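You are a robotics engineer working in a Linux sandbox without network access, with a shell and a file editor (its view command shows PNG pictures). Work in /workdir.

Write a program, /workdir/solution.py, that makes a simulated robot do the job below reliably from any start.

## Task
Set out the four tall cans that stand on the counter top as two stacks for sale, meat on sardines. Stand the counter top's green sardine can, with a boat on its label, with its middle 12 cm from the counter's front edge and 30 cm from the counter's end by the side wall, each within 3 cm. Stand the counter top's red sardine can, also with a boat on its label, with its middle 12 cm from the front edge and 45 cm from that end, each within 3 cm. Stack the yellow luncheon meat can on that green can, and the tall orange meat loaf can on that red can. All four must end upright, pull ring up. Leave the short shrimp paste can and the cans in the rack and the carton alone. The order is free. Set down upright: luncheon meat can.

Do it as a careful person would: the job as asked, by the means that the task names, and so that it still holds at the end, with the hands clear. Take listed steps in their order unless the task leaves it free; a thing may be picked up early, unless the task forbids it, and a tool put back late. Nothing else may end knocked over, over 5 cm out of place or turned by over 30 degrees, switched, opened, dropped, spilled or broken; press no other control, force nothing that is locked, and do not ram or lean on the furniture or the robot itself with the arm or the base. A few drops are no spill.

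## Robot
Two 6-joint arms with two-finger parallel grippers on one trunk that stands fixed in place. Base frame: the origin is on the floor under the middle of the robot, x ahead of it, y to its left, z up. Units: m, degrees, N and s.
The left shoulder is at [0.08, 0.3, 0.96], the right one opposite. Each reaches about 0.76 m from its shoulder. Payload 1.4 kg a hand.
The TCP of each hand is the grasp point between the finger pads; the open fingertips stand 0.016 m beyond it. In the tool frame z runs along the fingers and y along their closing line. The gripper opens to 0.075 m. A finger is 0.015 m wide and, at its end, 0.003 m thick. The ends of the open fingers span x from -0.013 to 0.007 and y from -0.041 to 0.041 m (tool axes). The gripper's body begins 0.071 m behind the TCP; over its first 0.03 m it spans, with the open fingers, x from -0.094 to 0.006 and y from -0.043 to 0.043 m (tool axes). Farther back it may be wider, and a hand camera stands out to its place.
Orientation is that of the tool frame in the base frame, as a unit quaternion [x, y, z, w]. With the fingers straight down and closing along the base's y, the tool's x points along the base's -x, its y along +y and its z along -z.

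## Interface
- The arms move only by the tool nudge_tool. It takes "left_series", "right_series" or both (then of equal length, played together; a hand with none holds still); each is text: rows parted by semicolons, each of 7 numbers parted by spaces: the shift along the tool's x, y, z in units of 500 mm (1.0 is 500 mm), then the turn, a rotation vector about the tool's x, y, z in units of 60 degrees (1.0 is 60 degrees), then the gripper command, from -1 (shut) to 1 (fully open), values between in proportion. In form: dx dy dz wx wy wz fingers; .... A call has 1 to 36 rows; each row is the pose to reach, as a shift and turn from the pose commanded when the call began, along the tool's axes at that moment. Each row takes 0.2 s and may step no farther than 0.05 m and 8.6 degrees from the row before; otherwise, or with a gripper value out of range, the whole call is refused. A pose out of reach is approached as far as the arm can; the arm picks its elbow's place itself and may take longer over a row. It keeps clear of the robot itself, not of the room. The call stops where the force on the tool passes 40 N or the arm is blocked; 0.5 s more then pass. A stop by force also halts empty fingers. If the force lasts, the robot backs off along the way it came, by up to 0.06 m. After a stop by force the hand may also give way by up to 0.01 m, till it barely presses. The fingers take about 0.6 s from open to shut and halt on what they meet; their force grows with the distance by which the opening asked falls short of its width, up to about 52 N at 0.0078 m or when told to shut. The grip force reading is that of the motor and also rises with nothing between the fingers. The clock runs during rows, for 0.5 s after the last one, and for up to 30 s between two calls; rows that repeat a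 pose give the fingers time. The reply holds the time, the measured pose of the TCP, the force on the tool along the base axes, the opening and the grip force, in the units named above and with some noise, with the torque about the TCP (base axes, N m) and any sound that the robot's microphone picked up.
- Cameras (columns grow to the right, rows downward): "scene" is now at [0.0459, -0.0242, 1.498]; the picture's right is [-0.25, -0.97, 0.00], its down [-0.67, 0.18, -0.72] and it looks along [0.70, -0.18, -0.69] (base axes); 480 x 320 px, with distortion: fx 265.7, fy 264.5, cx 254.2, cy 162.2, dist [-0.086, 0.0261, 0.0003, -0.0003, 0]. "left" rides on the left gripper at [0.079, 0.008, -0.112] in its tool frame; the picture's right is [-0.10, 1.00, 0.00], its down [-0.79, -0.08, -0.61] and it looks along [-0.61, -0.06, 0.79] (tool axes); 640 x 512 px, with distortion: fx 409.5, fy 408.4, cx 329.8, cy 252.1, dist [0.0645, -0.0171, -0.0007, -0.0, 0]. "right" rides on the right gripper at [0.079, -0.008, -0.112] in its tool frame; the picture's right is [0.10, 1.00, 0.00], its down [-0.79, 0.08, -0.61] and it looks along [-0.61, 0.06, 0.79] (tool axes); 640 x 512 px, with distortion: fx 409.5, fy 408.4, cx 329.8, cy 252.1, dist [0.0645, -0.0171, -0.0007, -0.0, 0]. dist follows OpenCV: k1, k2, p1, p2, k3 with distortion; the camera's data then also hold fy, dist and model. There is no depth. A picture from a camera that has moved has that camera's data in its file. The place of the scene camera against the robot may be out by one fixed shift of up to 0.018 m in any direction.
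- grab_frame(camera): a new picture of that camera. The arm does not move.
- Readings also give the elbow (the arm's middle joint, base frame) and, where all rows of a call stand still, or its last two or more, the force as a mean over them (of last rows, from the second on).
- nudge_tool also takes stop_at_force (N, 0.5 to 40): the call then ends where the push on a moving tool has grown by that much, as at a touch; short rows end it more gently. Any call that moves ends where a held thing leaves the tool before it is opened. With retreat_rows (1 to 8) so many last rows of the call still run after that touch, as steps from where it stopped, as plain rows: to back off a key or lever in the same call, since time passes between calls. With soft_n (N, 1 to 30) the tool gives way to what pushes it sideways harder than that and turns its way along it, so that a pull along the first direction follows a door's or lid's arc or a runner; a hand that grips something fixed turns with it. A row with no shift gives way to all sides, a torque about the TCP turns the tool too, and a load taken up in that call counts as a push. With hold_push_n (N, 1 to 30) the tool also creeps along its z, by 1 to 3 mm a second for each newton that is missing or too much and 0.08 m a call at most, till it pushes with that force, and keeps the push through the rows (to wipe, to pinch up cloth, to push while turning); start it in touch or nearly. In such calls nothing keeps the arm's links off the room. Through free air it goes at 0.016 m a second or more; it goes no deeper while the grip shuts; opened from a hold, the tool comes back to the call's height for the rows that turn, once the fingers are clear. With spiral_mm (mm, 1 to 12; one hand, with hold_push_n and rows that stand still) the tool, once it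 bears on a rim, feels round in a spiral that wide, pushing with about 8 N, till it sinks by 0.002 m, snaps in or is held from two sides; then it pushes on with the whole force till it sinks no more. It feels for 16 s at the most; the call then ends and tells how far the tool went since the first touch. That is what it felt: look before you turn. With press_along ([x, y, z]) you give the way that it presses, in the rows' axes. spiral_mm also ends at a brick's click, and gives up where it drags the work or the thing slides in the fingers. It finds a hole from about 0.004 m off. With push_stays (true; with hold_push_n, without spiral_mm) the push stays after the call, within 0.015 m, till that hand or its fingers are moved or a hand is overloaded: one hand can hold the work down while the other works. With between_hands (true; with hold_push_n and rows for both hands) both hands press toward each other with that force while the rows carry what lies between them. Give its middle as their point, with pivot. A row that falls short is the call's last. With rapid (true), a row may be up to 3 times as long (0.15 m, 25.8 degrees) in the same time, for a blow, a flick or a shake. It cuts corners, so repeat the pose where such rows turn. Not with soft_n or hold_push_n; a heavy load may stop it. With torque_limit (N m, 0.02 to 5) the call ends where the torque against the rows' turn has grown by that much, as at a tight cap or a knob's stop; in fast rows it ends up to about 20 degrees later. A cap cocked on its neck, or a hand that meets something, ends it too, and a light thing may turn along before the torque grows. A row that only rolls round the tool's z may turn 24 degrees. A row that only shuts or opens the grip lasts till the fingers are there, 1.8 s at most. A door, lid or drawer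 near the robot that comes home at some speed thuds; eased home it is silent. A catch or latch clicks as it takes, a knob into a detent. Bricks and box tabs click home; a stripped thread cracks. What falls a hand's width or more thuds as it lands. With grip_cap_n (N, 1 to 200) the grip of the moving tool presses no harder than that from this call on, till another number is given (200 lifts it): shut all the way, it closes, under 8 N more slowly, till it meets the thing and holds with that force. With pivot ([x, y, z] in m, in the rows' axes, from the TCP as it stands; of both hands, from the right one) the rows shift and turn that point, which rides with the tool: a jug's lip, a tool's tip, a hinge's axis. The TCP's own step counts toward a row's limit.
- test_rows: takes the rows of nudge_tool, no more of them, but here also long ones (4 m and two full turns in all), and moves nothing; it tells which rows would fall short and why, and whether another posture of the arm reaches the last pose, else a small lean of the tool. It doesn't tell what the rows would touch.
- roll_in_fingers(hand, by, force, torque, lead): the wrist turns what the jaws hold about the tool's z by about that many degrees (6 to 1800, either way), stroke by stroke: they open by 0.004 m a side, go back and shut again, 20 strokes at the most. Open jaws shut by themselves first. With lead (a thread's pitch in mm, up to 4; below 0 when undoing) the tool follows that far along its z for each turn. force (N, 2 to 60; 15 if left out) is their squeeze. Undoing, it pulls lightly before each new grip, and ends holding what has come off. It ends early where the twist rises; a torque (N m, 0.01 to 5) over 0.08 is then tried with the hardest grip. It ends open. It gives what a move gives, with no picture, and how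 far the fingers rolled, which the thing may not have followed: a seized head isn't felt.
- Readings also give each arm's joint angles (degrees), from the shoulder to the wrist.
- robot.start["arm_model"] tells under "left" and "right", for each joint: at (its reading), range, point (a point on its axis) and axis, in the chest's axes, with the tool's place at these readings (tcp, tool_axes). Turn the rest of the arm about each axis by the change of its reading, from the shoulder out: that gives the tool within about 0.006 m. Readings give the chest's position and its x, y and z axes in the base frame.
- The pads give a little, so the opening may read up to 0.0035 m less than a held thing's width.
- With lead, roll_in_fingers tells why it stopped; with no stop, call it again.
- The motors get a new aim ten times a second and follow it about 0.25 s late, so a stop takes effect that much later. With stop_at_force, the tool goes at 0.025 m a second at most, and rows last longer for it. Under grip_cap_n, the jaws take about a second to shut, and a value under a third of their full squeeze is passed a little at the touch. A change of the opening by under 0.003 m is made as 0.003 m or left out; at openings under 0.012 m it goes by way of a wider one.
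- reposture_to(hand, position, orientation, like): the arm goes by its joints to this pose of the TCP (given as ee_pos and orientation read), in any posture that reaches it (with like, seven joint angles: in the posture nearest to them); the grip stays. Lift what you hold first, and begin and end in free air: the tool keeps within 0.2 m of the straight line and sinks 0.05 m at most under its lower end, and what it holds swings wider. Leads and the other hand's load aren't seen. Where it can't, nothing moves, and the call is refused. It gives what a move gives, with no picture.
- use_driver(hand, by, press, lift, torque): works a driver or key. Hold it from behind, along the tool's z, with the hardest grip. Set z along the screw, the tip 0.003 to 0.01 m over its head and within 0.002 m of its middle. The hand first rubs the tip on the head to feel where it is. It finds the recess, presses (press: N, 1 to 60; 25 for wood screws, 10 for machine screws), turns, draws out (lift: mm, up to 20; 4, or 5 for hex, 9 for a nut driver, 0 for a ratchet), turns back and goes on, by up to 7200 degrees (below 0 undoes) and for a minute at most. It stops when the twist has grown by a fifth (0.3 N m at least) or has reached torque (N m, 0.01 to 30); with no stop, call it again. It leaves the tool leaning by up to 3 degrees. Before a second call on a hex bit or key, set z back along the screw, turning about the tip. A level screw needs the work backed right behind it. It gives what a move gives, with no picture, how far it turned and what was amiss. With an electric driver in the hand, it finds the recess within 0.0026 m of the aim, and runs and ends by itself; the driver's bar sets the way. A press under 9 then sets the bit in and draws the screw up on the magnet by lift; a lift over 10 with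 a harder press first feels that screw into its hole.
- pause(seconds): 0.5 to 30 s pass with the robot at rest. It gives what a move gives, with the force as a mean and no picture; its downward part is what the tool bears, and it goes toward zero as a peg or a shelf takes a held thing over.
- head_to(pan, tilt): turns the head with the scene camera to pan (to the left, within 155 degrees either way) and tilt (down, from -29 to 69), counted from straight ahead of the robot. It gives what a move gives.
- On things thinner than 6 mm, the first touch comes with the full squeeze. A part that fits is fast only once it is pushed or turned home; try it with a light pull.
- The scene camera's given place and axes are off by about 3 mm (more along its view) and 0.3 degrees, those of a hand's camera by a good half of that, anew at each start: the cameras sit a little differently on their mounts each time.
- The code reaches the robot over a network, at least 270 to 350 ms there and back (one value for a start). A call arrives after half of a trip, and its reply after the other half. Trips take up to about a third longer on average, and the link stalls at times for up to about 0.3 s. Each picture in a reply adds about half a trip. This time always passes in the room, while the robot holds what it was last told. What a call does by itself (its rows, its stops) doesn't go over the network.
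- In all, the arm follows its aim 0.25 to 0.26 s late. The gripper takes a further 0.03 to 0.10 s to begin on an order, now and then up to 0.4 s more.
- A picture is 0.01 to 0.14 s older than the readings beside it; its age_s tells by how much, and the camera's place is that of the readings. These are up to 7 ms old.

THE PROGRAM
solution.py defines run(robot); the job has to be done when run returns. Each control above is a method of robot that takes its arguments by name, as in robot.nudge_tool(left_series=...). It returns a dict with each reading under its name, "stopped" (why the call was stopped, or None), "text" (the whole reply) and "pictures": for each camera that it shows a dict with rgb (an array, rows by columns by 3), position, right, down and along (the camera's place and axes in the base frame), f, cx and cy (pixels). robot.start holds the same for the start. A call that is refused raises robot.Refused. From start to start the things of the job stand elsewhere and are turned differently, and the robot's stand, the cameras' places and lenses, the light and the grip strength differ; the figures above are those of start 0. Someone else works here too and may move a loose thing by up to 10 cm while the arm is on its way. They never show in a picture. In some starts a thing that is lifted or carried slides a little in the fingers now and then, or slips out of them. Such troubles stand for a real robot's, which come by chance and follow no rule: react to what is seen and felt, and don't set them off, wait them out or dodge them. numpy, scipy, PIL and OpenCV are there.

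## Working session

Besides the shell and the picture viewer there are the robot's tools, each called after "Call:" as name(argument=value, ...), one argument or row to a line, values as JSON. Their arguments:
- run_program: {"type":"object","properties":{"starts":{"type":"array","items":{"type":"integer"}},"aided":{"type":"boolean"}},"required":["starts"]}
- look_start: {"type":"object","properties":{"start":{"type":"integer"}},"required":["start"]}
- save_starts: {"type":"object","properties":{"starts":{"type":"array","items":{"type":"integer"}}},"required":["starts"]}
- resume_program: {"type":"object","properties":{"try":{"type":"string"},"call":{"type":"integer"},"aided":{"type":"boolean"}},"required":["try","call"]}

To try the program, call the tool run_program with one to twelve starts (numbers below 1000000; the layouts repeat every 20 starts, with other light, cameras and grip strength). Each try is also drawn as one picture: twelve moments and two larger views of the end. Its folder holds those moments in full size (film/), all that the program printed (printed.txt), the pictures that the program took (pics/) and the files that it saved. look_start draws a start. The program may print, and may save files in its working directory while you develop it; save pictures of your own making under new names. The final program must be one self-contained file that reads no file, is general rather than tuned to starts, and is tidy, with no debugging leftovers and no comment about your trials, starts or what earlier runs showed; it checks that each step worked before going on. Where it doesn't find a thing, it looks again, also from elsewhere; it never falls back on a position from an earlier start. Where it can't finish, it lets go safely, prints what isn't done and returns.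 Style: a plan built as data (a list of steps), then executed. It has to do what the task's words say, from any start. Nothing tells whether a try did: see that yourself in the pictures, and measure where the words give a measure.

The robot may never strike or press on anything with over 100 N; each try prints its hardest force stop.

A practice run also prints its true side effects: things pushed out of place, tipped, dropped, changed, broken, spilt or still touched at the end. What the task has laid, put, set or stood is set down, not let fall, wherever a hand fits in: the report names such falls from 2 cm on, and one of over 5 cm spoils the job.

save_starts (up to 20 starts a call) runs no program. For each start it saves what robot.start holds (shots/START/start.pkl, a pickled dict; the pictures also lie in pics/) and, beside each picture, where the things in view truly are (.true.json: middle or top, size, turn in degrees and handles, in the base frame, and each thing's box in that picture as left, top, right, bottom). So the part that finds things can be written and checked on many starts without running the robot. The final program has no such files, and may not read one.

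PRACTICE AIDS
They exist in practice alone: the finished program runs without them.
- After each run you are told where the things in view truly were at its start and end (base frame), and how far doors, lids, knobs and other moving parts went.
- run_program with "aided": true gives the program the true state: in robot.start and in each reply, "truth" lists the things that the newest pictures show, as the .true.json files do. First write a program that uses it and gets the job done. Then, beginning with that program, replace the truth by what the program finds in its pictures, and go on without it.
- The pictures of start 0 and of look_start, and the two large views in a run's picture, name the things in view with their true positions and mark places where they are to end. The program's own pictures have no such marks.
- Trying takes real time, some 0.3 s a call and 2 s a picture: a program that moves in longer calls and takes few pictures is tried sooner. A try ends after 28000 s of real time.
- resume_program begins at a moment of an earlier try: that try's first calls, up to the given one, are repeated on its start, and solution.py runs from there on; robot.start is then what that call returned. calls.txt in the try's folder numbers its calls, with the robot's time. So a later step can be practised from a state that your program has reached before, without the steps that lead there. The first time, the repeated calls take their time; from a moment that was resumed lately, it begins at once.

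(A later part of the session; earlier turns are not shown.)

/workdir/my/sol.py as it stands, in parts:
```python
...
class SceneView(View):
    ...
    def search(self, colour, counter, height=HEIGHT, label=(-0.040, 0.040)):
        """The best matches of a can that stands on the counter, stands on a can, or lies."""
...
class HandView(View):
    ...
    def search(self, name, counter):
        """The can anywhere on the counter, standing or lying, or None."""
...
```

```bash
cd /workdir; grep -vE "^  rim|MIS" runs/013_start34/trace.txt | cut -c1-190 | head -150
```

```text
269s left move [13.9, 17.4, -20.1] err [-0.5, 2.5, 0.9] [-0.2, 0.0, 0.5] shift [0.0, 0.0, 0.0] op 0.0746 
271s right move [-6.7, 9.2, 3.0] err [-2.8, 1.7, -1.7] [-0.1, 0.3, 0.2] shift [0.0, 0.0, 0.0] op 0.0749 
GLANCE 0.0 unseen set() {'green': ([192.0, 203.9], 963), 'red': ([131.1, 452.6], 963), 'yellow': ([240.7, 305.1], 963), 'orange': ([189.3, 349.4], 947)}
TAKE yellow left az -30.0 pitch 55
290s left move [157.0, -326.8, -76.6] err [-1.2, 1.3, 1.5] [0.1, -0.0, 0.3] shift [0.0, 0.0, 0.0] op 0.0746 
  fit yellow OK d [6.7, -26.1, 26.8] tilt [-0.5, 1.2] q 0.58 0.25 vs true [6.4, -17.5, 26.6] 0
GLANCE 0.008 unseen set() {}
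294s left move [47.0, -49.6, 2.2] err [1.2, 0.8, 2.4] [-0.1, -0.2, 0.2] shift [-6.8, 25.8, -26.6] op 0.0746 
  fit yellow OK d [-2.4, 0.4, -3.7] tilt [-0.8, 1.1] q 0.64 0.27 vs true [-2.7, 9.0, -4.0] 0
297s left move [27.8, -18.0, -24.5] err [0.7, -1.1, 2.0] [-0.3, -0.3, -0.1] shift [-4.7, 25.0, -22.9] op 0.0746 
  fit yellow OK d [-1.9, 4.7, -4.7] tilt [-0.6, -0.9] q 0.64 0.22 vs true [-2.2, 13.4, -5.0] 0
300s left move [20.4, -8.2, -20.6] err [-0.5, 1.6, 0.4] [0.1, 0.1, 0.1] shift [-2.5, 20.8, -18.1] op 0.0746 
  fit yellow OK d [4.0, -1.8, 2.2] tilt [-2.4, 1.9] q 0.55 0.25 vs true [3.6, 6.8, 1.9] 0
304s left move [4.6, -3.2, 1.8] err [-1.3, -0.1, -1.2] [0.2, 0.2, -0.1] shift [-6.5, 22.4, -20.3] op 0.0746 
306s left move [32.4, -17.9, -17.2] err [0.6, -1.1, 0.6] [-0.1, -0.4, 0.1] shift [-6.5, 22.4, -20.3] op 0.0746 
FINGERS -1 yellow [578.0, -63.0, 964.0] 0 -> [579.0, -60.0, 964.0] 0 op 0.0504 twist [-0.3, 0.0, 0.4]
  fit yellow OK d [-9.0, 5.6, 32.3] tilt [2.0, -2.5] q 0.83 0.29 vs true [-10.5, 11.1, 32.0] 0
GLANCE 0.015 unseen {'orange'} {}
313s left move [0.0, 0.0, 24.0] err [0.7, 0.7, -0.9] [0.0, 0.0, 0.0] shift [3.4, 16.5, -51.9] op 0.0504 
PUT yellow [190.0, 620.0] [0. 0. 1.] None
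  fit yellow OK d [1.3, -0.9, -19.1] tilt [-1.6, -0.7] q 0.91 0.29 vs true [3.5, 2.1, -14.3] 0
TROUBLE move the luncheon meat can the left hand has no clear way
318s left move [0.0, 0.0, 12.0] err [-4.0, 3.3, -19.1] [1.5, 1.9, -0.0] shift [3.4, 16.5, -51.9] op 0.0504 NF
  fit yellow OK d [-1.3, 1.1, 7.6] tilt [-0.6, -0.8] q 0.74 0.26 vs true [6.4, 1.6, -6.1] 2
PUT yellow [100.0, 210.0] [0. 0. 1.] None
  fit yellow OK d [-2.0, 2.6, 2.7] tilt [-5.2, 3.1] q 0.80 0.27 vs true [4.1, 2.9, -3.5] 2
TROUBLE set the can down there the left hand has no clear way
PUT yellow [190.0, 130.0] [0. 0. 1.] None
  fit yellow OK d [1.2, 0.8, -0.4] tilt [-2.4, 1.2] q 0.89 0.26 vs true [4.7, 2.6, -3.9] 2
TROUBLE set the can down there there is no room where the can is to go
PUT yellow [120.0, 130.0] [0. 0. 1.] None
  fit yellow OK d [1.1, 0.4, -0.0] tilt [-3.2, 1.3] q 0.81 0.26 vs true [5.1, 1.9, -3.9] 2
TROUBLE set the can down there there is no room where the can is to go
PUT yellow [100.0, 540.0] [0. 0. 1.] None
  fit yellow OK d [0.6, 0.7, -0.0] tilt [-3.1, 1.2] q 0.82 0.26 vs true [5.3, 1.8, -3.9] 2
TROUBLE set the can down there the left hand has no clear way
TROUBLE set the can down again the can met nothing to stand on
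332s    TRUE moved orange [525.0, -17.0, 947.0] -> [504.0, 4.0, 947.0] 90
FINGERS 1 yellow [568.0, -51.0, 975.0] 2 -> [576.0, -59.0, 964.0] 0 op 0.0749 twist [-0.3, -2.2, 0.5]
335s left move [-86.2, 50.0, 49.0] err [-0.7, 2.0, -0.9] [0.6, 0.7, 0.3] shift [3.4, 16.5, -51.9] op 0.0749 
341s left move [-203.8, 348.5, 114.0] err [1.8, -0.5, -4.2] [-0.2, 0.2, -0.6] shift [3.4, 16.5, -51.9] op 0.0749 
GLANCE 0.0 unseen set() {'green': ([192.0, 203.9], 963), 'red': ([131.1, 452.6], 963), 'orange': ([166.1, 373.0], 947), 'yellow': ([238.5, 309.7], 963)}
TAKE red left az -30.0 pitch 55
354s left move [45.3, -176.3, -71.7] err [2.2, 0.4, -0.5] [0.0, -0.1, 0.6] shift [3.4, 16.5, -51.9] op 0.0749 
  fit red OK d [12.9, -2.8, -22.0] tilt [-2.0, 0.5] q 0.86 0.37 vs true [13.2, 6.5, -22.2] 0
GLANCE 0.008 unseen set() {}
358s left move [49.3, -26.2, -44.4] err [-0.2, -1.0, 0.2] [-0.1, -0.2, -0.1] shift [-9.2, 19.8, -29.9] op 0.0749 
  fit red OK d [-5.9, 0.7, -5.8] tilt [-1.9, 0.7] q 0.85 0.37 vs true [-5.7, 9.9, -6.0] 0
361s left move [25.4, -16.6, -24.3] err [0.7, 0.9, 0.7] [0.2, 0.0, 0.1] shift [-3.2, 19.4, -24.1] op 0.0749 
  fit red OK d [0.8, -2.1, -6.3] tilt [-1.6, 0.2] q 0.92 0.33 vs true [1.0, 7.1, -6.5] 0
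364s left move [23.2, -16.8, -20.7] err [-1.3, 0.7, -1.2] [-0.1, 0.2, -0.1] shift [-3.8, 21.8, -17.9] op 0.0749 
  fit red OK d [-3.8, 1.1, -1.4] tilt [-1.5, 1.4] q 0.90 0.33 vs true [-3.5, 10.4, -1.6] 0
368s left move [28.8, -17.4, -18.6] err [1.3, -0.6, 2.7] [0.2, -0.3, -0.2] shift [-0.1, 20.5, -16.5] op 0.0749 
FINGERS -1 red [468.0, 84.0, 964.0] 0 -> [469.0, 84.0, 964.0] 0 op 0.0515 twist [0.1, -2.2, -0.1]
  fit red OK d [-4.2, 3.5, -1.9] tilt [-5.1, 3.0] q 0.92 0.38 vs true [-5.2, 12.4, -2.1] 0
GLANCE 0.015 unseen set() {}
376s left move [0.0, 0.0, 24.0] err [1.3, -0.5, -1.5] [0.0, 0.0, 0.0] shift [5.2, 16.8, -15.6] op 0.0515 
PUT red [100.0, 210.0] [0. 0. 1.] None
  fit red OK d [0.4, 0.7, 0.1] tilt [-1.5, 0.8] q 0.91 0.38 vs true [-0.5, 8.7, 1.4] 0
383s left move [-32.3, -242.0, 1.1] err [0.1, -0.3, 5.9] [-0.6, -0.4, 0.1] shift [5.2, 16.8, -15.6] op 0.0515 
  fit red OK d [0.7, 0.6, -0.3] tilt [-0.1, 0.7] q 0.92 0.39 vs true [-6.6, 4.2, 3.3] 2
387s left move [-0.3, 0.4, -21.6] err [1.2, -1.8, -2.4] [-0.1, -0.2, -0.1] shift [5.2, 16.8, -15.6] op 0.0515 NF
389s left move [-1.2, 1.8, -1.6] err [1.2, -2.2, 0.6] [-0.4, -0.4, 0.2] shift [5.2, 16.8, -15.6] op 0.0515 NF
390s left move [-1.2, 2.2, -4.6] err [3.5, -1.6, 5.1] [-1.0, -0.6, 0.2] shift [5.2, 16.8, -15.6] op 0.0515 NF
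391s left move [-3.5, 1.6, -9.1] err [1.4, -3.3, 9.0] [-1.4, -1.1, -0.1] shift [5.2, 16.8, -15.6] op 0.0515 NF
393s left move [0.0, 0.0, -2.0] err [0.8, -0.9, 2.6] [-0.6, -0.4, 0.0] shift [5.2, 16.8, -15.6] op 0.0515 NF
FINGERS 1 red [447.0, -157.0, 964.0] 1 -> [447.0, -157.0, 964.0] 0 op 0.0749 twist [0.2, 2.2, -0.1]
398s left move [-83.3, 49.8, 54.1] err [-2.2, 2.4, -8.1] [1.3, 0.7, 0.1] shift [5.2, 16.8, -15.6] op 0.0749 
402s left move [-66.4, 451.3, 89.9] err [0.9, -1.0, -3.9] [-0.6, 0.2, -0.3] shift [5.2, 16.8, -15.6] op 0.0749 
GLANCE 0.0 unseen {'green'} {'orange': ([166.1, 372.6], 947), 'yellow': ([238.5, 309.4], 963), 'red': ([109.7, 209.1], 963)}
GLANCE 0.0 unseen {'green'} {}
407s left move [-0.9, -39.0, -6.1] err [0.6, -0.3, 0.3] [-0.4, -0.0, 0.3] shift [5.2, 16.8, -15.6] op 0.0749 
  fit green OK d [20.2, -32.5, -14.5] tilt [-2.3, -1.3] q 0.77 0.52 vs true [12.1, 26.1, -14.7] 0
411s left move [-0.6, 40.3, 9.7] err [-0.7, 0.7, 1.5] [0.1, -0.5, 0.5] shift [5.2, 16.8, -15.6] op 0.0749 
TAKE orange right az -7.5 pitch 135
429s right move [87.5, 290.0, -71.5] err [-4.6, 0.7, -0.9] [0.2, 0.4, 0.3] shift [0.0, 0.0, 0.0] op 0.0749 
  fit orange OK d [7.3, -9.5, -3.2] tilt [41.1, 39.9] q 0.78 0.33 vs true [6.4, -0.3, -3.2] 90
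433s right move [52.4, 5.5, -28.7] err [-1.4, 0.8, -1.1] [0.3, 0.3, 0.2] shift [-7.1, 9.4, 3.4] op 0.0749 
  fit orange OK d [1.8, -0.4, 0.3] tilt [41.8, 39.2] q 0.71 0.32 vs true [1.0, 8.8, 0.3] 90
436s right move [33.7, 13.5, -21.0] err [-0.6, 0.6, 0.5] [0.0, -0.2, 0.3] shift [-9.0, 9.8, 3.1] op 0.0749 
  fit orange OK d [2.7, 1.6, -0.7] tilt [41.2, 39.8] q 0.53 0.35 vs true [1.9, 10.8, -0.7] 90
436s RING 0.059 far
440s right move [24.8, 13.5, -18.6] err [-0.2, 0.0, 0.6] [-0.0, -0.1, -0.1] shift [-11.6, 8.3, 3.8] op 0.0749 
441s right move [27.1, 18.5, -24.4] err [0.1, 0.8, 0.8] [-0.1, -0.2, -0.1] shift [-11.6, 8.3, 3.8] op 0.0749 
FINGERS -1 orange [504.0, 4.0, 947.0] 90 -> [506.0, 3.0, 947.0] 90 op 0.0528 twist [-0.1, -0.0, 0.2]
  fit orange OK d [-1.7, -0.4, 12.8] tilt [40.4, 40.4] q 0.12 0.43 vs true [-4.7, 10.0, 12.8] 90
GLANCE 0.015 unseen {'yellow', 'green'} {'red': ([145.9, 196.1], 963)}
449s right move [0.0, 0.0, 24.0] err [0.4, 0.2, -1.8] [0.1, 0.4, 0.1] shift [-10.0, 8.3, -9.1] op 0.0528 
PUT orange [100.0, 540.0] [0. 1. 0.] None
  fit orange NONE d [2.0, -1.0, -9.2] tilt [41.4, 39.4] q 0.07 0.47 vs true [-0.9, 8.9, -7.1] 88
TROUBLE move the meat loaf can the right hand has no clear way
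453s right move [0.0, 0.0, 12.0] err [0.9, 0.5, 0.1] [0.2, -0.1, -0.0] shift [-10.0, 8.3, -9.1] op 0.0528 NF
  fit orange OK d [-0.5, -1.7, -9.2] tilt [41.8, 39.0] q 0.14 0.50 vs true [-3.5, 8.7, -6.9] 88
PUT orange [166.4, 372.1] [ 0.73  0.68 -0.  ] None
  fit orange NONE d [0.0, -0.1, 0.3] tilt [41.9, 38.9] q 0.11 0.52 vs true [-3.4, 8.4, -6.6] 88
461s right move [-0.1, -0.3, -0.8] err [0.1, 1.6, -1.7] [-0.1, -0.1, -0.2] shift [-10.0, 8.3, -9.1] op 0.0528 
  fit orange NONE d [2.3, -0.8, -3.5] tilt [41.6, 39.2] q 0.00 0.37 vs true [-2.9, 10.1, -8.1] 84
465s right move [-0.1, -1.6, -14.3] err [0.9, 0.7, 2.6] [0.4, -0.3, 0.4] shift [-10.0, 8.3, -9.1] op 0.0528 NF
466s right move [-0.9, -0.7, -6.6] err [0.1, 0.9, 2.1] [0.2, -0.3, -0.1] shift [-10.0, 8.3, -9.1] op 0.0528 NF
468s right move [-0.1, -0.9, -6.1] err [0.6, 0.2, 3.9] [0.6, -0.2, 0.5] shift [-10.0, 8.3, -9.1] op 0.0528 NF
469s right move [-0.6, -0.2, -7.9] err [0.1, -0.0, 5.0] [0.3, -0.4, 0.0] shift [-10.0, 8.3, -9.1] op 0.0528 NF
470s right move [-0.1, 0.0, -9.0] err [0.3, -0.3, 5.2] [0.3, -0.4, 0.0] shift [-10.0, 8.3, -9.1] op 0.0528 NF
471s right move [-0.3, 0.3, -9.2] err [1.9, 1.0, 9.5] [0.6, -1.0, 0.0] shift [-10.0, 8.3, -9.1] op 0.0528 NF
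473s right move [-1.9, -1.0, -13.5] err [3.5, 2.0, 13.9] [1.1, -1.6, 0.1] shift [-10.0, 8.3, -9.1] op 0.0528 NF
474s right move [0.0, 0.0, -2.0] err [0.8, 0.8, 3.0] [0.3, -0.3, -0.1] shift [-10.0, 8.3, -9.1] op 0.0528 NF
FINGERS 1 orange [513.0, 5.0, 953.0] 82 -> [504.0, 6.0, 947.0] 90 op 0.0746 twist [-0.1, 2.8, 0.2]
479s right move [0.0, 0.0, 110.0] err [-0.7, -0.7, 2.8] [0.2, -0.2, 0.1] shift [-10.0, 8.3, -9.1] op 0.0746 
483s right move [-211.8, -358.7, 55.6] err [0.8, -1.5, 0.2] [-0.1, -0.2, -0.1] shift [-10.0, 8.3, -9.1] op 0.0746 
GLANCE 0.0 unseen {'green'} {'yellow': ([238.5, 309.4], 963), 'red': ([109.7, 209.5], 963), 'orange': ([166.9, 374.9], 947)}
GLANCE 0.0 unseen {'green'} {}
488s left move [0.3, -41.0, -9.6] err [0.1, 0.2, -0.9] [-0.1, 0.5, -0.3] shift [5.2, 16.8, -15.6] op 0.0749 
  fit green OK d [19.8, -25.3, -15.1] tilt [-1.6, -0.8] q 0.78 0.50 vs true [11.7, 25.3, -15.3] 0
493s left move [-0.1, 39.8, 10.9] err [-0.7, 1.0, 1.2] [-0.0, -0.5, 0.2] shift [5.2, 16.8, -15.6] op 0.0749 
TAKE orange right az -7.5 pitch 135
516s right move [83.0, 296.2, -78.1] err [-1.4, 0.1, -1.6] [-0.0, 0.3, 0.3] shift [-10.0, 8.3, -9.1] op 0.0746 
  fit orange OK d [-2.4, -4.8, -21.9] tilt [42.0, 39.0] q 0.76 0.32 vs true [-2.5, 4.7, -21.9] 90
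GLANCE 0.008 unseen {'orange'} {}
520s right move [39.8, 10.6, -46.6] err [-0.4, -0.5, 1.5] [0.2, -0.0, 0.1] shift [-7.6, 13.1, 12.8] op 0.0746 
  fit orange OK d [1.4, 1.8, 3.4] tilt [41.8, 39.2] q 0.59 0.31 vs true [1.3, 11.3, 3.4] 90
524s right move [32.3, 17.2, -20.5] err [-0.1, 0.8, 0.1] [-0.1, -0.1, -0.2] shift [-9.1, 11.3, 9.4] op 0.0746 
  fit orange OK d [0.2, 0.9, 3.2] tilt [42.1, 38.8] q 0.32 0.34 vs true [0.1, 10.4, 3.2] 90
527s right move [21.8, 12.5, -14.3] err [0.2, -0.0, 1.4] [-0.1, -0.0, 0.2] shift [-9.3, 10.4, 6.1] op 0.0746 
529s right move [26.6, 18.6, -25.2] err [0.6, -0.5, 0.3] [-0.0, 0.3, 0.0] shift [-9.3, 10.4, 6.1] op 0.0746 
FINGERS -1 orange [504.0, 6.0, 947.0] 90 -> [505.0, 4.0, 947.0] 90 op 0.0528 twist [-0.1, 2.8, 0.1]
  fit orange NONE d [1.6, 2.9, 10.6] tilt [40.9, 40.0] q -0.02 0.54 vs true [-0.3, 14.1, 10.7] 90
GLANCE 0.015 unseen {'yellow', 'green'} {}
537s right move [0.0, 0.0, 24.0] err [1.0, 0.6, -4.7] [0.4, 0.3, -0.2] shift [-9.3, 10.4, 6.1] op 0.0528 
PUT orange [100.0, 540.0] [0. 1. 0.] None
  fit orange NONE d [-1.7, -1.6, 10.3] tilt [41.4, 39.5] q -0.00 0.54 vs true [-2.6, 9.3, 11.6] 90
544s right move [-68.8, 164.6, 4.7] err [-1.3, 0.3, 6.1] [0.2, -0.6, 0.1] shift [-9.3, 10.4, 6.1] op 0.0528 
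  fit orange NONE d [0.1, -4.0, 10.2] tilt [-0.4, 57.2] q -0.00 0.58 vs true [-5.6, 11.0, 14.3] 91
548s right move [1.3, -0.3, -22.1] err [0.2, 0.1, 0.0] [0.1, 0.1, 0.1] shift [-9.3, 10.4, 6.1] op 0.0528 NF
550s right move [-0.2, -0.1, -4.0] err [0.8, 1.6, 0.3] [0.4, -0.1, -0.1] shift [-9.3, 10.4, 6.1] op 0.0528 NF
551s right move [-0.8, -1.6, -4.3] err [2.3, 2.7, 3.7] [0.9, -0.7, 0.3] shift [-9.3, 10.4, 6.1] op 0.0528 NF
552s right move [-2.3, -2.7, -7.7] err [1.3, 3.5, 7.9] [1.0, -1.0, 0.2] shift [-9.3, 10.4, 6.1] op 0.0528 NF
554s right move [0.0, 0.0, -2.0] err [0.7, 1.4, 2.6] [0.5, -0.3, -0.1] shift [-9.3, 10.4, 6.1] op 0.0528 NF
FINGERS 1 orange [445.0, 171.0, 947.0] 89 -> [437.0, 171.0, 947.0] 90 op 0.0749 twist [-0.1, 2.8, 0.1]
558s right move [-10.4, -91.0, 62.9] err [-0.3, -0.8, -7.5] [-0.6, 0.8, -0.1] shift [-9.3, 10.4, 6.1] op 0.0749 
564s right move [-129.4, -436.7, 104.7] err [0.5, -0.3, -0.3] [0.3, -0.1, -0.1] shift [-9.3, 10.4, 6.1] op 0.0749 
GLANCE 0.0 unseen {'green'} {'yellow': ([238.9, 309.4], 963), 'red': ([109.7, 209.5], 963), 'orange': ([99.7, 540.5], 947)}
GLANCE 0.0 unseen {'green'} {}
568s left move [0.8, -41.5, -10.0] err [1.1, -0.5, -1.0] [-0.0, 0.5, -0.1] shift [5.2, 16.8, -15.6] op 0.0749 
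  fit green OK d [19.5, -32.2, -14.3] tilt [-2.2, -0.9] q 0.78 0.49 vs true [11.4, 26.4, -14.6] 0
573s left move [-1.1, 40.5, 11.0] err [-1.4, 0.1, 1.1] [0.1, -0.8, 0.0] shift [5.2, 16.8, -15.6] op 0.0749 
TAKE orange left az -7.5 pitch 55
599s left move [83.0, -78.2, -35.0] err [1.4, -0.2, -3.5] [0.2, 0.4, -0.1] shift [5.2, 16.8, -15.6] op 0.0749 
  fit orange OK d [2.8, 8.6, -11.3] tilt [1.4, 57.3] q 0.93 0.35 vs true [2.8, 18.8, -11.3] 90
603s left move [26.2, -14.3, -46.6] err [0.4, -1.5, 1.7] [-0.4, -0.2, -0.1] shift [2.0, 8.3, -4.5] op 0.0749 
  fit orange OK d [-0.9, -3.1, -1.6] tilt [1.2, 57.3] q 0.93 0.38 vs true [-1.0, 7.1, -1.6] 90
606s left move [13.8, -20.1, -36.3] err [-0.1, 0.1, -0.5] [-0.1, -0.0, 0.1] shift [2.6, 11.4, -3.0] op 0.0749 
```

View /workdir/runs/013_start34/film.png

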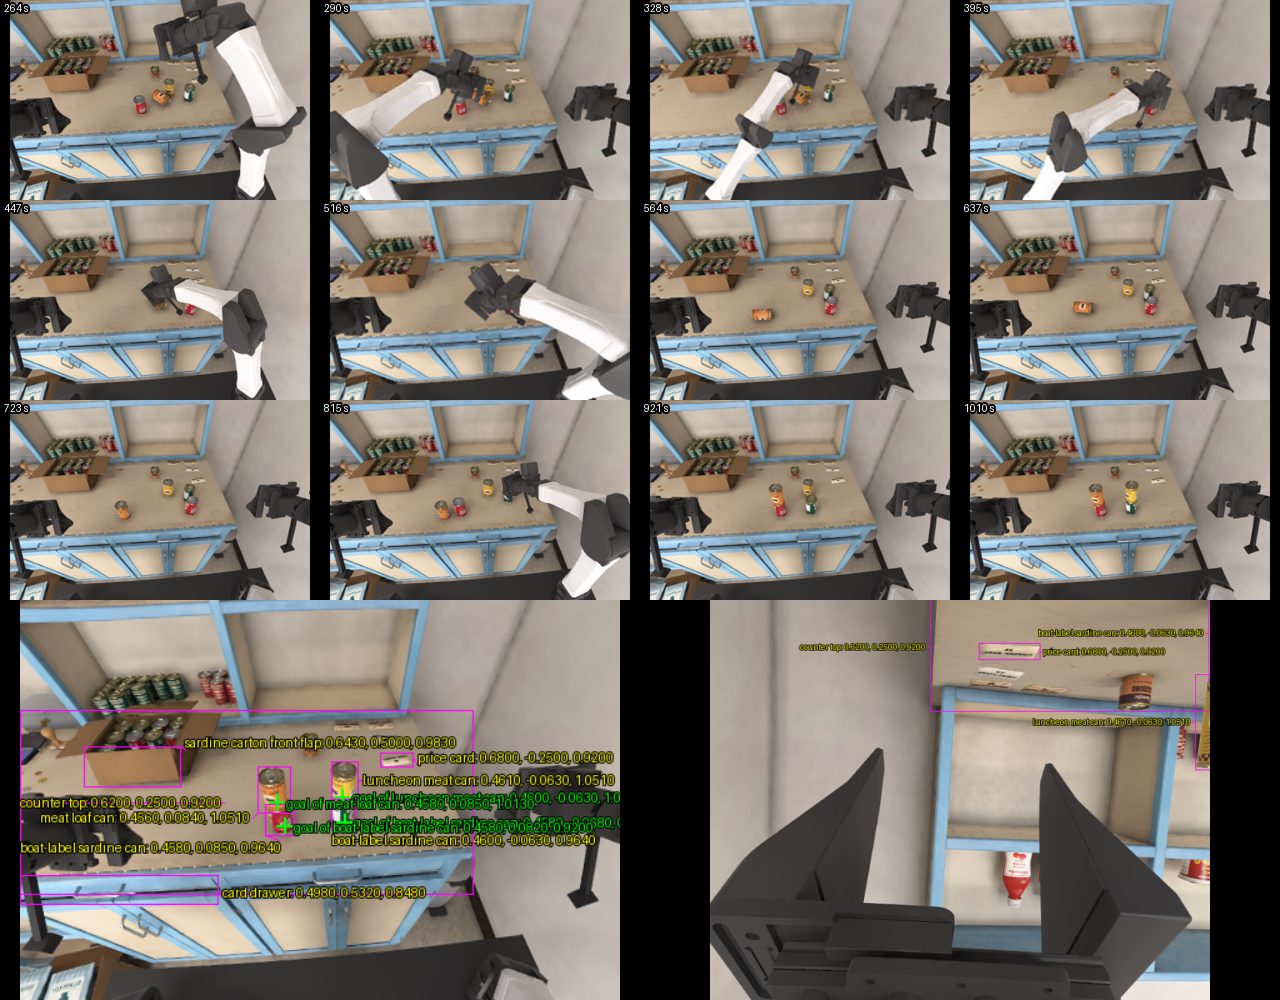

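```bash
cd /workdir; grep -h -A1 "FINGERS -1" runs/009*/trace.txt runs/010*/trace.txt | grep fit | python -c "
import sys,re,numpy as np
D=np.array([eval(re.search(r' d (\[.*?\])',l)[1]) for l in sys.stdin]); print(len(D),np.percentile(np.abs(D),[50,90,99,100],axis=0).round(1))"
grep -vE "^  rim|MIS" runs/013_start34/trace.txt | cut -c1-190 | sed -n 150,215p
```

```text
82 [[0.8 0.9 0.5]
 [2.8 2.3 1.2]
 [4.6 7.  2.8]
 [5.6 7.2 3.2]]
606s left move [13.8, -20.1, -36.3] err [-0.1, 0.1, -0.5] [-0.1, -0.0, 0.1] shift [2.6, 11.4, -3.0] op 0.0749 
  fit orange OK d [-0.9, -1.3, 0.7] tilt [0.8, 57.3] q 0.91 0.37 vs true [-0.9, 8.9, 0.7] 90
609s left move [7.7, -15.2, -24.5] err [-0.1, -0.4, 1.1] [-0.3, -0.2, -0.0] shift [3.3, 12.7, -3.8] op 0.0749 
  fit orange OK d [-0.8, -1.2, -0.4] tilt [1.0, 57.3] q 0.90 0.36 vs true [-0.8, 9.0, -0.4] 90
613s left move [6.6, -19.2, -36.7] err [-0.7, -0.5, 0.2] [0.0, 0.1, -0.3] shift [3.9, 13.9, -3.5] op 0.0749 
FINGERS -1 orange [437.0, 171.0, 947.0] 90 -> [435.0, 171.0, 947.0] 90 op 0.053 twist [1.1, 2.2, -1.4]
  fit orange OK d [-2.8, -0.4, -0.3] tilt [0.3, 57.3] q 0.91 0.36 vs true [-1.3, 9.8, -0.4] 90
GLANCE 0.015 unseen {'green'} {}
621s left move [0.0, 0.0, 24.0] err [-0.4, -0.6, -0.4] [-0.1, 0.6, 0.1] shift [7.2, 14.2, -2.9] op 0.053 
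PUT orange [120.0, 620.0] [0. 0. 1.] None
  fit orange OK d [-2.4, 0.0, -0.3] tilt [0.4, 57.3] q 0.90 0.38 vs true [1.9, 10.6, 1.7] 90
626s left move [12.6, 73.8, 18.2] err [-9.1, -74.1, 6.2] [-45.4, 67.1, 66.6] shift [7.2, 14.2, -2.9] op 0.0 
TROUBLE move the meat loaf can the left hand stopped: stopped in row 8 (left hand): the held thing left the tool; the commanded pose is now the measured one
FINGERS 1 orange [479.0, 171.0, 947.0] 90 -> [480.0, 170.0, 947.0] 90 op 0.0746 twist [1.1, 1.0, -1.4]
631s left move [0.0, 0.0, 110.0] err [8.6, -0.8, 2.3] [-0.1, -2.6, -0.0] shift [7.2, 14.2, -2.9] op 0.0746 
637s left move [-150.9, 153.4, 6.8] err [-5.7, -0.4, 3.6] [0.4, 1.5, -0.3] shift [7.2, 14.2, -2.9] op 0.0746 
GLANCE 0.0 unseen {'green'} {'yellow': ([238.9, 309.4], 963), 'red': ([109.7, 209.5], 963), 'orange': ([141.4, 539.4], 947)}
GLANCE 0.0 unseen {'green'} {}
642s left move [5.7, -39.6, -13.6] err [-2.6, 0.7, 0.4] [-0.1, 1.2, 0.3] shift [7.2, 14.2, -2.9] op 0.0746 
  fit green OK d [-4.5, 7.2, 3.4] tilt [-0.7, -2.0] q 0.80 0.41 vs true [35.3, -6.3, 3.1] 0
646s left move [2.6, 39.3, 9.6] err [-3.1, -0.1, 2.5] [0.1, 0.1, -0.3] shift [7.2, 14.2, -2.9] op 0.0746 
TAKE orange left az -15.0 pitch 55
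672s left move [99.6, -57.5, -67.3] err [0.5, 0.7, -2.3] [0.2, 0.3, 0.1] shift [7.2, 14.2, -2.9] op 0.0746 
  fit orange OK d [1.5, 8.7, -3.7] tilt [12.6, 55.9] q 0.91 0.41 vs true [0.1, 18.6, -3.7] 90
676s left move [37.4, -24.3, -24.3] err [0.3, -0.4, 2.1] [-0.4, -0.4, -0.1] shift [6.6, 5.3, 1.7] op 0.0746 
  fit orange OK d [2.3, -3.6, 0.8] tilt [11.6, 56.1] q 0.95 0.41 vs true [0.9, 6.3, 0.8] 90
679s left move [24.2, -27.5, -26.9] err [0.9, -0.5, 1.2] [-0.0, -0.3, 0.0] shift [5.0, 8.8, 1.4] op 0.0746 
  fit orange OK d [1.3, -4.1, -0.3] tilt [13.8, 55.6] q 0.93 0.40 vs true [-0.1, 5.9, -0.3] 90
683s left move [12.7, -20.7, -23.8] err [0.9, 0.2, -0.0] [-0.0, -0.3, -0.1] shift [3.8, 12.8, 1.8] op 0.0746 
  fit orange OK d [-1.3, 0.9, 3.5] tilt [12.4, 55.9] q 0.92 0.37 vs true [-2.7, 10.9, 3.5] 90
686s left move [-2.5, 0.8, 3.4] err [-3.5, 0.5, -6.2] [-0.1, 1.8, 0.3] shift [5.4, 11.9, -1.6] op 0.0746 
687s left move [3.5, -0.5, 6.2] err [1.1, -1.3, 0.8] [0.1, -0.6, -0.2] shift [5.4, 11.9, -1.6] op 0.0746 
689s left move [8.6, -19.9, -33.9] err [-1.6, 0.4, 4.3] [-0.1, -0.0, 0.0] shift [5.4, 11.9, -1.6] op 0.0746 
690s left move [1.6, -0.4, -4.3] err [1.3, 0.5, 1.0] [0.1, -0.4, -0.1] shift [5.4, 11.9, -1.6] op 0.0746 
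FINGERS -1 orange [480.0, 170.0, 947.0] 90 -> [478.0, 171.0, 947.0] 90 op 0.053 twist [-0.8, 1.0, 1.1]
  fit orange OK d [-2.8, -0.3, -0.1] tilt [12.5, 55.9] q 0.91 0.36 vs true [-0.8, 8.4, 0.3] 90
GLANCE 0.015 unseen {'green'} {}
698s left move [0.0, 0.0, 24.0] err [-0.3, -0.3, -3.2] [-0.2, 0.8, -0.0] shift [6.7, 12.5, -2.0] op 0.053 
PUT orange [100.0, 540.0] [0. 0. 1.] None
  fit orange OK d [-2.6, 0.8, -0.7] tilt [12.8, 55.8] q 0.91 0.37 vs true [0.0, 8.9, 1.8] 90
708s left move [-50.2, -6.7, 22.7] err [0.8, 0.2, 0.8] [0.4, -0.5, 0.1] shift [6.7, 12.5, -2.0] op 0.0528 
  fit orange OK d [2.1, -0.0, -0.8] tilt [-1.9, 0.4] q 0.89 0.38 vs true [3.0, 8.8, 14.0] 2
711s left move [-2.7, 2.6, -15.4] err [2.1, -1.0, 5.8] [-0.1, -1.0, -0.2] shift [6.7, 12.5, -2.0] op 0.0528 NF
712s left move [-2.1, 1.0, -9.8] err [4.2, -1.8, 9.7] [-0.5, -1.7, 0.1] shift [6.7, 12.5, -2.0] op 0.0528 NF
714s left move [-4.2, 1.8, -13.7] err [6.6, -2.5, 14.0] [-0.7, -2.8, -0.2] shift [6.7, 12.5, -2.0] op 0.0528 NF
715s left move [0.0, 0.0, -2.0] err [2.0, -1.1, 3.1] [-0.2, -0.8, -0.1] shift [6.7, 12.5, -2.0] op 0.0528 NF
FINGERS 1 orange [443.0, 168.0, 966.0] 4 -> [445.0, 164.0, 964.0] 0 op 0.0746 twist [-0.8, 1.6, 1.0]
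720s left move [-87.8, 50.9, 45.1] err [-1.8, 0.6, -0.9] [0.0, -0.1, -0.1] shift [6.7, 12.5, -2.0] op 0.0746 
723s left move [-48.7, 108.4, 85.6] err [0.0, -1.3, 0.7] [0.5, -0.0, -0.6] shift [6.7, 12.5, -2.0] op 0.0746 
GLANCE 0.0 unseen {'green'} {'yellow': ([238.9, 309.4], 963), 'red': ([109.7, 209.5], 963), 'orange': ([107.9, 534.1], 963)}
GLANCE 0.0 unseen {'green'} {}
728s left move [-0.0, -38.7, -10.7] err [0.3, 0.0, -1.2] [-0.4, 0.5, 0.6] shift [6.7, 12.5, -2.0] op 0.0746 
  fit green OK d [9.4, -16.8, -7.0] tilt [-3.8, -2.3] q 0.79 0.50 vs true [17.2, 17.8, -7.3] 0
732s left move [-0.3, 40.0, 11.2] err [-0.3, -0.8, 1.7] [0.2, -0.4, -0.1] shift [6.7, 12.5, -2.0] op 0.0746 
TAKE red right az 30.0 pitch 55
738s right move [24.8, 120.4, -77.0] err [1.5, -1.2, -1.0] [-0.0, -0.0, -0.4] shift [-9.3, 10.4, 6.1] op 0.0749 
  fit red OK d [-7.2, 2.1, -6.8] tilt [2.9, 1.5] q 0.93 0.46 vs true [-7.6, 9.2, -7.1] 0
742s right move [30.3, 25.7, -28.7] err [-0.1, 0.4, -1.1] [-0.1, 0.1, -0.1] shift [-2.1, 8.4, 13.0] op 0.0749 
  fit red OK d [1.1, -0.0, 3.8] tilt [4.0, 2.0] q 0.93 0.46 vs true [0.7, 7.1, 3.6] 0
745s right move [32.4, 17.4, -13.5] err [-0.2, -0.8, -0.1] [-0.0, 0.0, 0.1] shift [-3.3, 8.6, 9.2] op 0.0749 
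  fit red OK d [2.3, 0.6, 2.4] tilt [2.3, 1.0] q 0.92 0.41 vs true [1.9, 7.7, 2.1] 0
749s right move [26.0, 14.8, -11.3] err [0.6, 0.2, 1.0] [0.0, -0.2, 0.0] shift [-5.7, 8.1, 6.8] op 0.0749 
  fit red OK d [0.3, 0.4, 1.7] tilt [2.6, 2.0] q 0.92 0.45 vs true [-0.1, 7.6, 1.5] 0
752s right move [30.8, 18.3, -17.6] err [-0.6, 0.9, 1.0] [-0.3, -0.1, -0.1] shift [-5.9, 7.5, 5.0] op 0.0749 
FINGERS -1 red [447.0, -157.0, 964.0] 0 -> [448.0, -157.0, 964.0] 0 op 0.0525 twist [0.0, 2.8, -0.0]
  fit red OK d [2.2, -0.1, 2.7] tilt [2.8, 2.7] q 0.94 0.42 vs true [0.4, 7.7, 2.4] 0
```

```bash
cd /workdir; ls; wc -l src/*.py; cat my/build.sh; cat src/a_head.py
```

```text
my
old
pics
runs
shots
solution.py
src
start0
  156 src/a_head.py
  382 src/b_vision.py
  244 src/c_arm.py
  202 src/d_plan.py
  396 src/e_job.py
 1380 total
cd /workdir; cat src/[a-z]_*.py > my/sol.py
if [ "$1" = dbg ]; then cat my/sol.py my/dbg.py > solution.py; fi
if [ "$1" = drop ]; then cat my/sol.py my/dbg.py | sed 's/^DROP = False/DROP = True/' > solution.py; fi
if [ "$1" = final ]; then cp my/sol.py solution.py; fi
"""Set out four tall cans on the counter top as two stacks, meat on sardines.

The scene camera finds the counter's corner and the cans.  A hand takes each can
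with its fingers slanting down, steered by its own camera; the other hand's
camera watches from the side while a can is stacked.  The counter is surveyed
after every move, and the first step of PLAN that does not hold is done next.
"""
from dataclasses import dataclass
from functools import cache, cached_property

import cv2
import numpy as np
from scipy.spatial.distance import cdist
from scipy.spatial.transform import Rotation

UP = np.array([0.0, 0.0, 1.0])
COUNTER_Z = 0.92
EDGE_TRIM = 0.014       # the blue trim stands out this far before the beige top
RADIUS = 0.027          # of every can, at its rims
LABEL_RADIUS = 0.0263
LABEL_END = 0.040
RIM_RADIUS = 0.0265
RIM_END = 0.0437
HEIGHT = 0.0875         # of the tall cans
SHORT_HEIGHT = 0.054    # of the shrimp paste can
WEIGHT = 1.9
OPENING = 0.075
CARTON = (0.285, 0.65, 1.035)   # its flaps begin this far from the front edge and the end, and reach this high

NAMES = {"green": "green sardine can", "red": "red sardine can",
         "yellow": "luncheon meat can", "orange": "meat loaf can"}
# Hue and its spread in degrees, least saturation.
HUES = {"red": (-3, 15, 0.45), "yellow": (44, 11, 0.48), "orange": (24, 9, 0.50), "blue": (205, 35, 0.15)}
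GLARE_HUE = 6           # overexposed, warm colours come out this much yellower

CAMERA_AXIS = np.array([-0.61, 0.0, 0.79])     # where a hand's camera looks, in the tool frame
CLOSING_AXIS = np.array([0.0, 1.0, 0.0])
# Corners of a finger in the tool frame, y counted outward from its pad.
FINGER = np.array([[0.006, 0, 0.016], [0.006, 0.003, 0.016], [-0.010, 0, 0.012], [-0.010, 0.003, 0.012],
                   [0.006, 0.023, -0.039], [0.006, 0.025, -0.06], [0.006, 0, -0.06],
                   [-0.05, 0, -0.04], [-0.05, 0, -0.06], [-0.05, 0.025, -0.06]])
# Balls (x, y, z, radius) that cover a finger, counted likewise, and the rest of the hand.
FINGER_BALLS = np.array([[-0.002, -0.002, 0.009, 0.008], [-0.005, 0.001, -0.012, 0.012], [-0.006, 0.012, -0.036, 0.013],
                         [-0.006, 0.013, -0.054, 0.013], [-0.04, 0.010, -0.05, 0.016], [-0.07, 0.008, -0.06, 0.02]])
BODY_BALLS = np.array([[-0.012, -0.026, -0.08, 0.021], [-0.012, 0.026, -0.08, 0.021], [-0.07, -0.026, -0.08, 0.026],
                       [-0.07, 0.026, -0.08, 0.026], [-0.044, 0, -0.12, 0.04], [-0.044, 0, -0.16, 0.04],
                       [0.012, 0, -0.12, 0.015], [0.045, 0, -0.12, 0.017], [0.087, 0, -0.122, 0.026]])


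def unit(v):
    return v / np.maximum(np.linalg.norm(v, axis=-1, keepdims=True), 1e-9)


def heading(degrees):
    """Level unit vector(s) at that angle from the base's x."""
    a = np.radians(degrees)
    return np.stack([np.cos(a), np.sin(a), np.zeros_like(a)], axis=-1)


def ramp(x, low, high):
    return np.clip((x - low) / (high - low), 0.0, 1.0)


def lattice(*ranges):
    """All combinations of the ranges' values, one to a row."""
    return np.stack(np.meshgrid(*ranges, indexing="ij"), axis=-1).reshape(-1, len(ranges))


@dataclass(eq=False)
class Can:
    """The axis points to the pull ring, if that end is known."""
    centre: np.ndarray
    axis: np.ndarray
    height: float = HEIGHT
    ring_known: bool = True

    @property
    def upright(self):
        return abs(self.axis[2]) > 0.9

    @property
    def top(self):
        return self.centre + self.axis * self.height / 2

    @property
    def foot(self):
        return self.centre - self.axis * self.height / 2

    @property
    def lowest(self):
        return self.centre[2] - abs(self.axis[2]) * self.height / 2 - RADIUS * np.linalg.norm(self.axis[:2])

    @property
    def extent(self):
        """How far it stands out from its middle, seen from above."""
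        return RADIUS if self.upright else np.hypot(RADIUS, self.height / 2)

    @cached_property
    def above(self):
        """The place of a can that is stacked on this one."""
        return standing(self.centre, level=1)

    def distance(self, points):
        """Distance of the points from the can's surface, below 0 inside it."""
        offset = points - self.centre
        along = offset @ self.axis
        radial = np.linalg.norm(offset - along[..., None] * self.axis, axis=-1) - RADIUS
        axial = np.abs(along) - self.height / 2
        return (np.hypot(np.maximum(radial, 0), np.maximum(axial, 0))
                + np.minimum(np.maximum(radial, axial), 0))


def standing(xy, level=0, height=HEIGHT):
    return Can(np.array([xy[0], xy[1], COUNTER_Z + level * HEIGHT + height / 2]), UP, height)


def lying(xy, axis):
    return Can(np.array([xy[0], xy[1], COUNTER_Z + RADIUS]), unit(axis * [1, 1, 0]))


def resting(can, most_level=1):
    """The nearest way for a can to stand or lie still."""
    if abs(can.axis[2]) > 0.7:
        return standing(can.centre, level=most_level * (can.centre[2] > COUNTER_Z + HEIGHT))
    return lying(can.centre, can.axis)


def apart(a, b):
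    return np.linalg.norm(a.centre - b.centre)


@dataclass(eq=False)
class Counter:
    """The counter top, measured from its front corner by the side wall."""
    corner: np.ndarray
    inward: np.ndarray
    lengthwise: np.ndarray

    def point(self, from_front, from_end):
        return (self.corner + np.multiply.outer(from_front, self.inward)
                + np.multiply.outer(from_end, self.lengthwise))

    @cache
    def place(self, from_front, from_end):
        return standing(self.point(from_front, from_end))

    def measure(self, points):
        return (points - self.corner) @ self.inward, (points - self.corner) @ self.lengthwise

    def distance(self, points):
        """Distance of the points from the counter and the carton on it."""
        (front, end), height = self.measure(points), points[..., 2]
        above = height - COUNTER_Z
        return np.minimum(np.where(front < 0, np.hypot(front, np.maximum(above, 0)), above),
                          np.max([CARTON[0] - front, CARTON[1] - end, height - CARTON[2]], axis=0))
```

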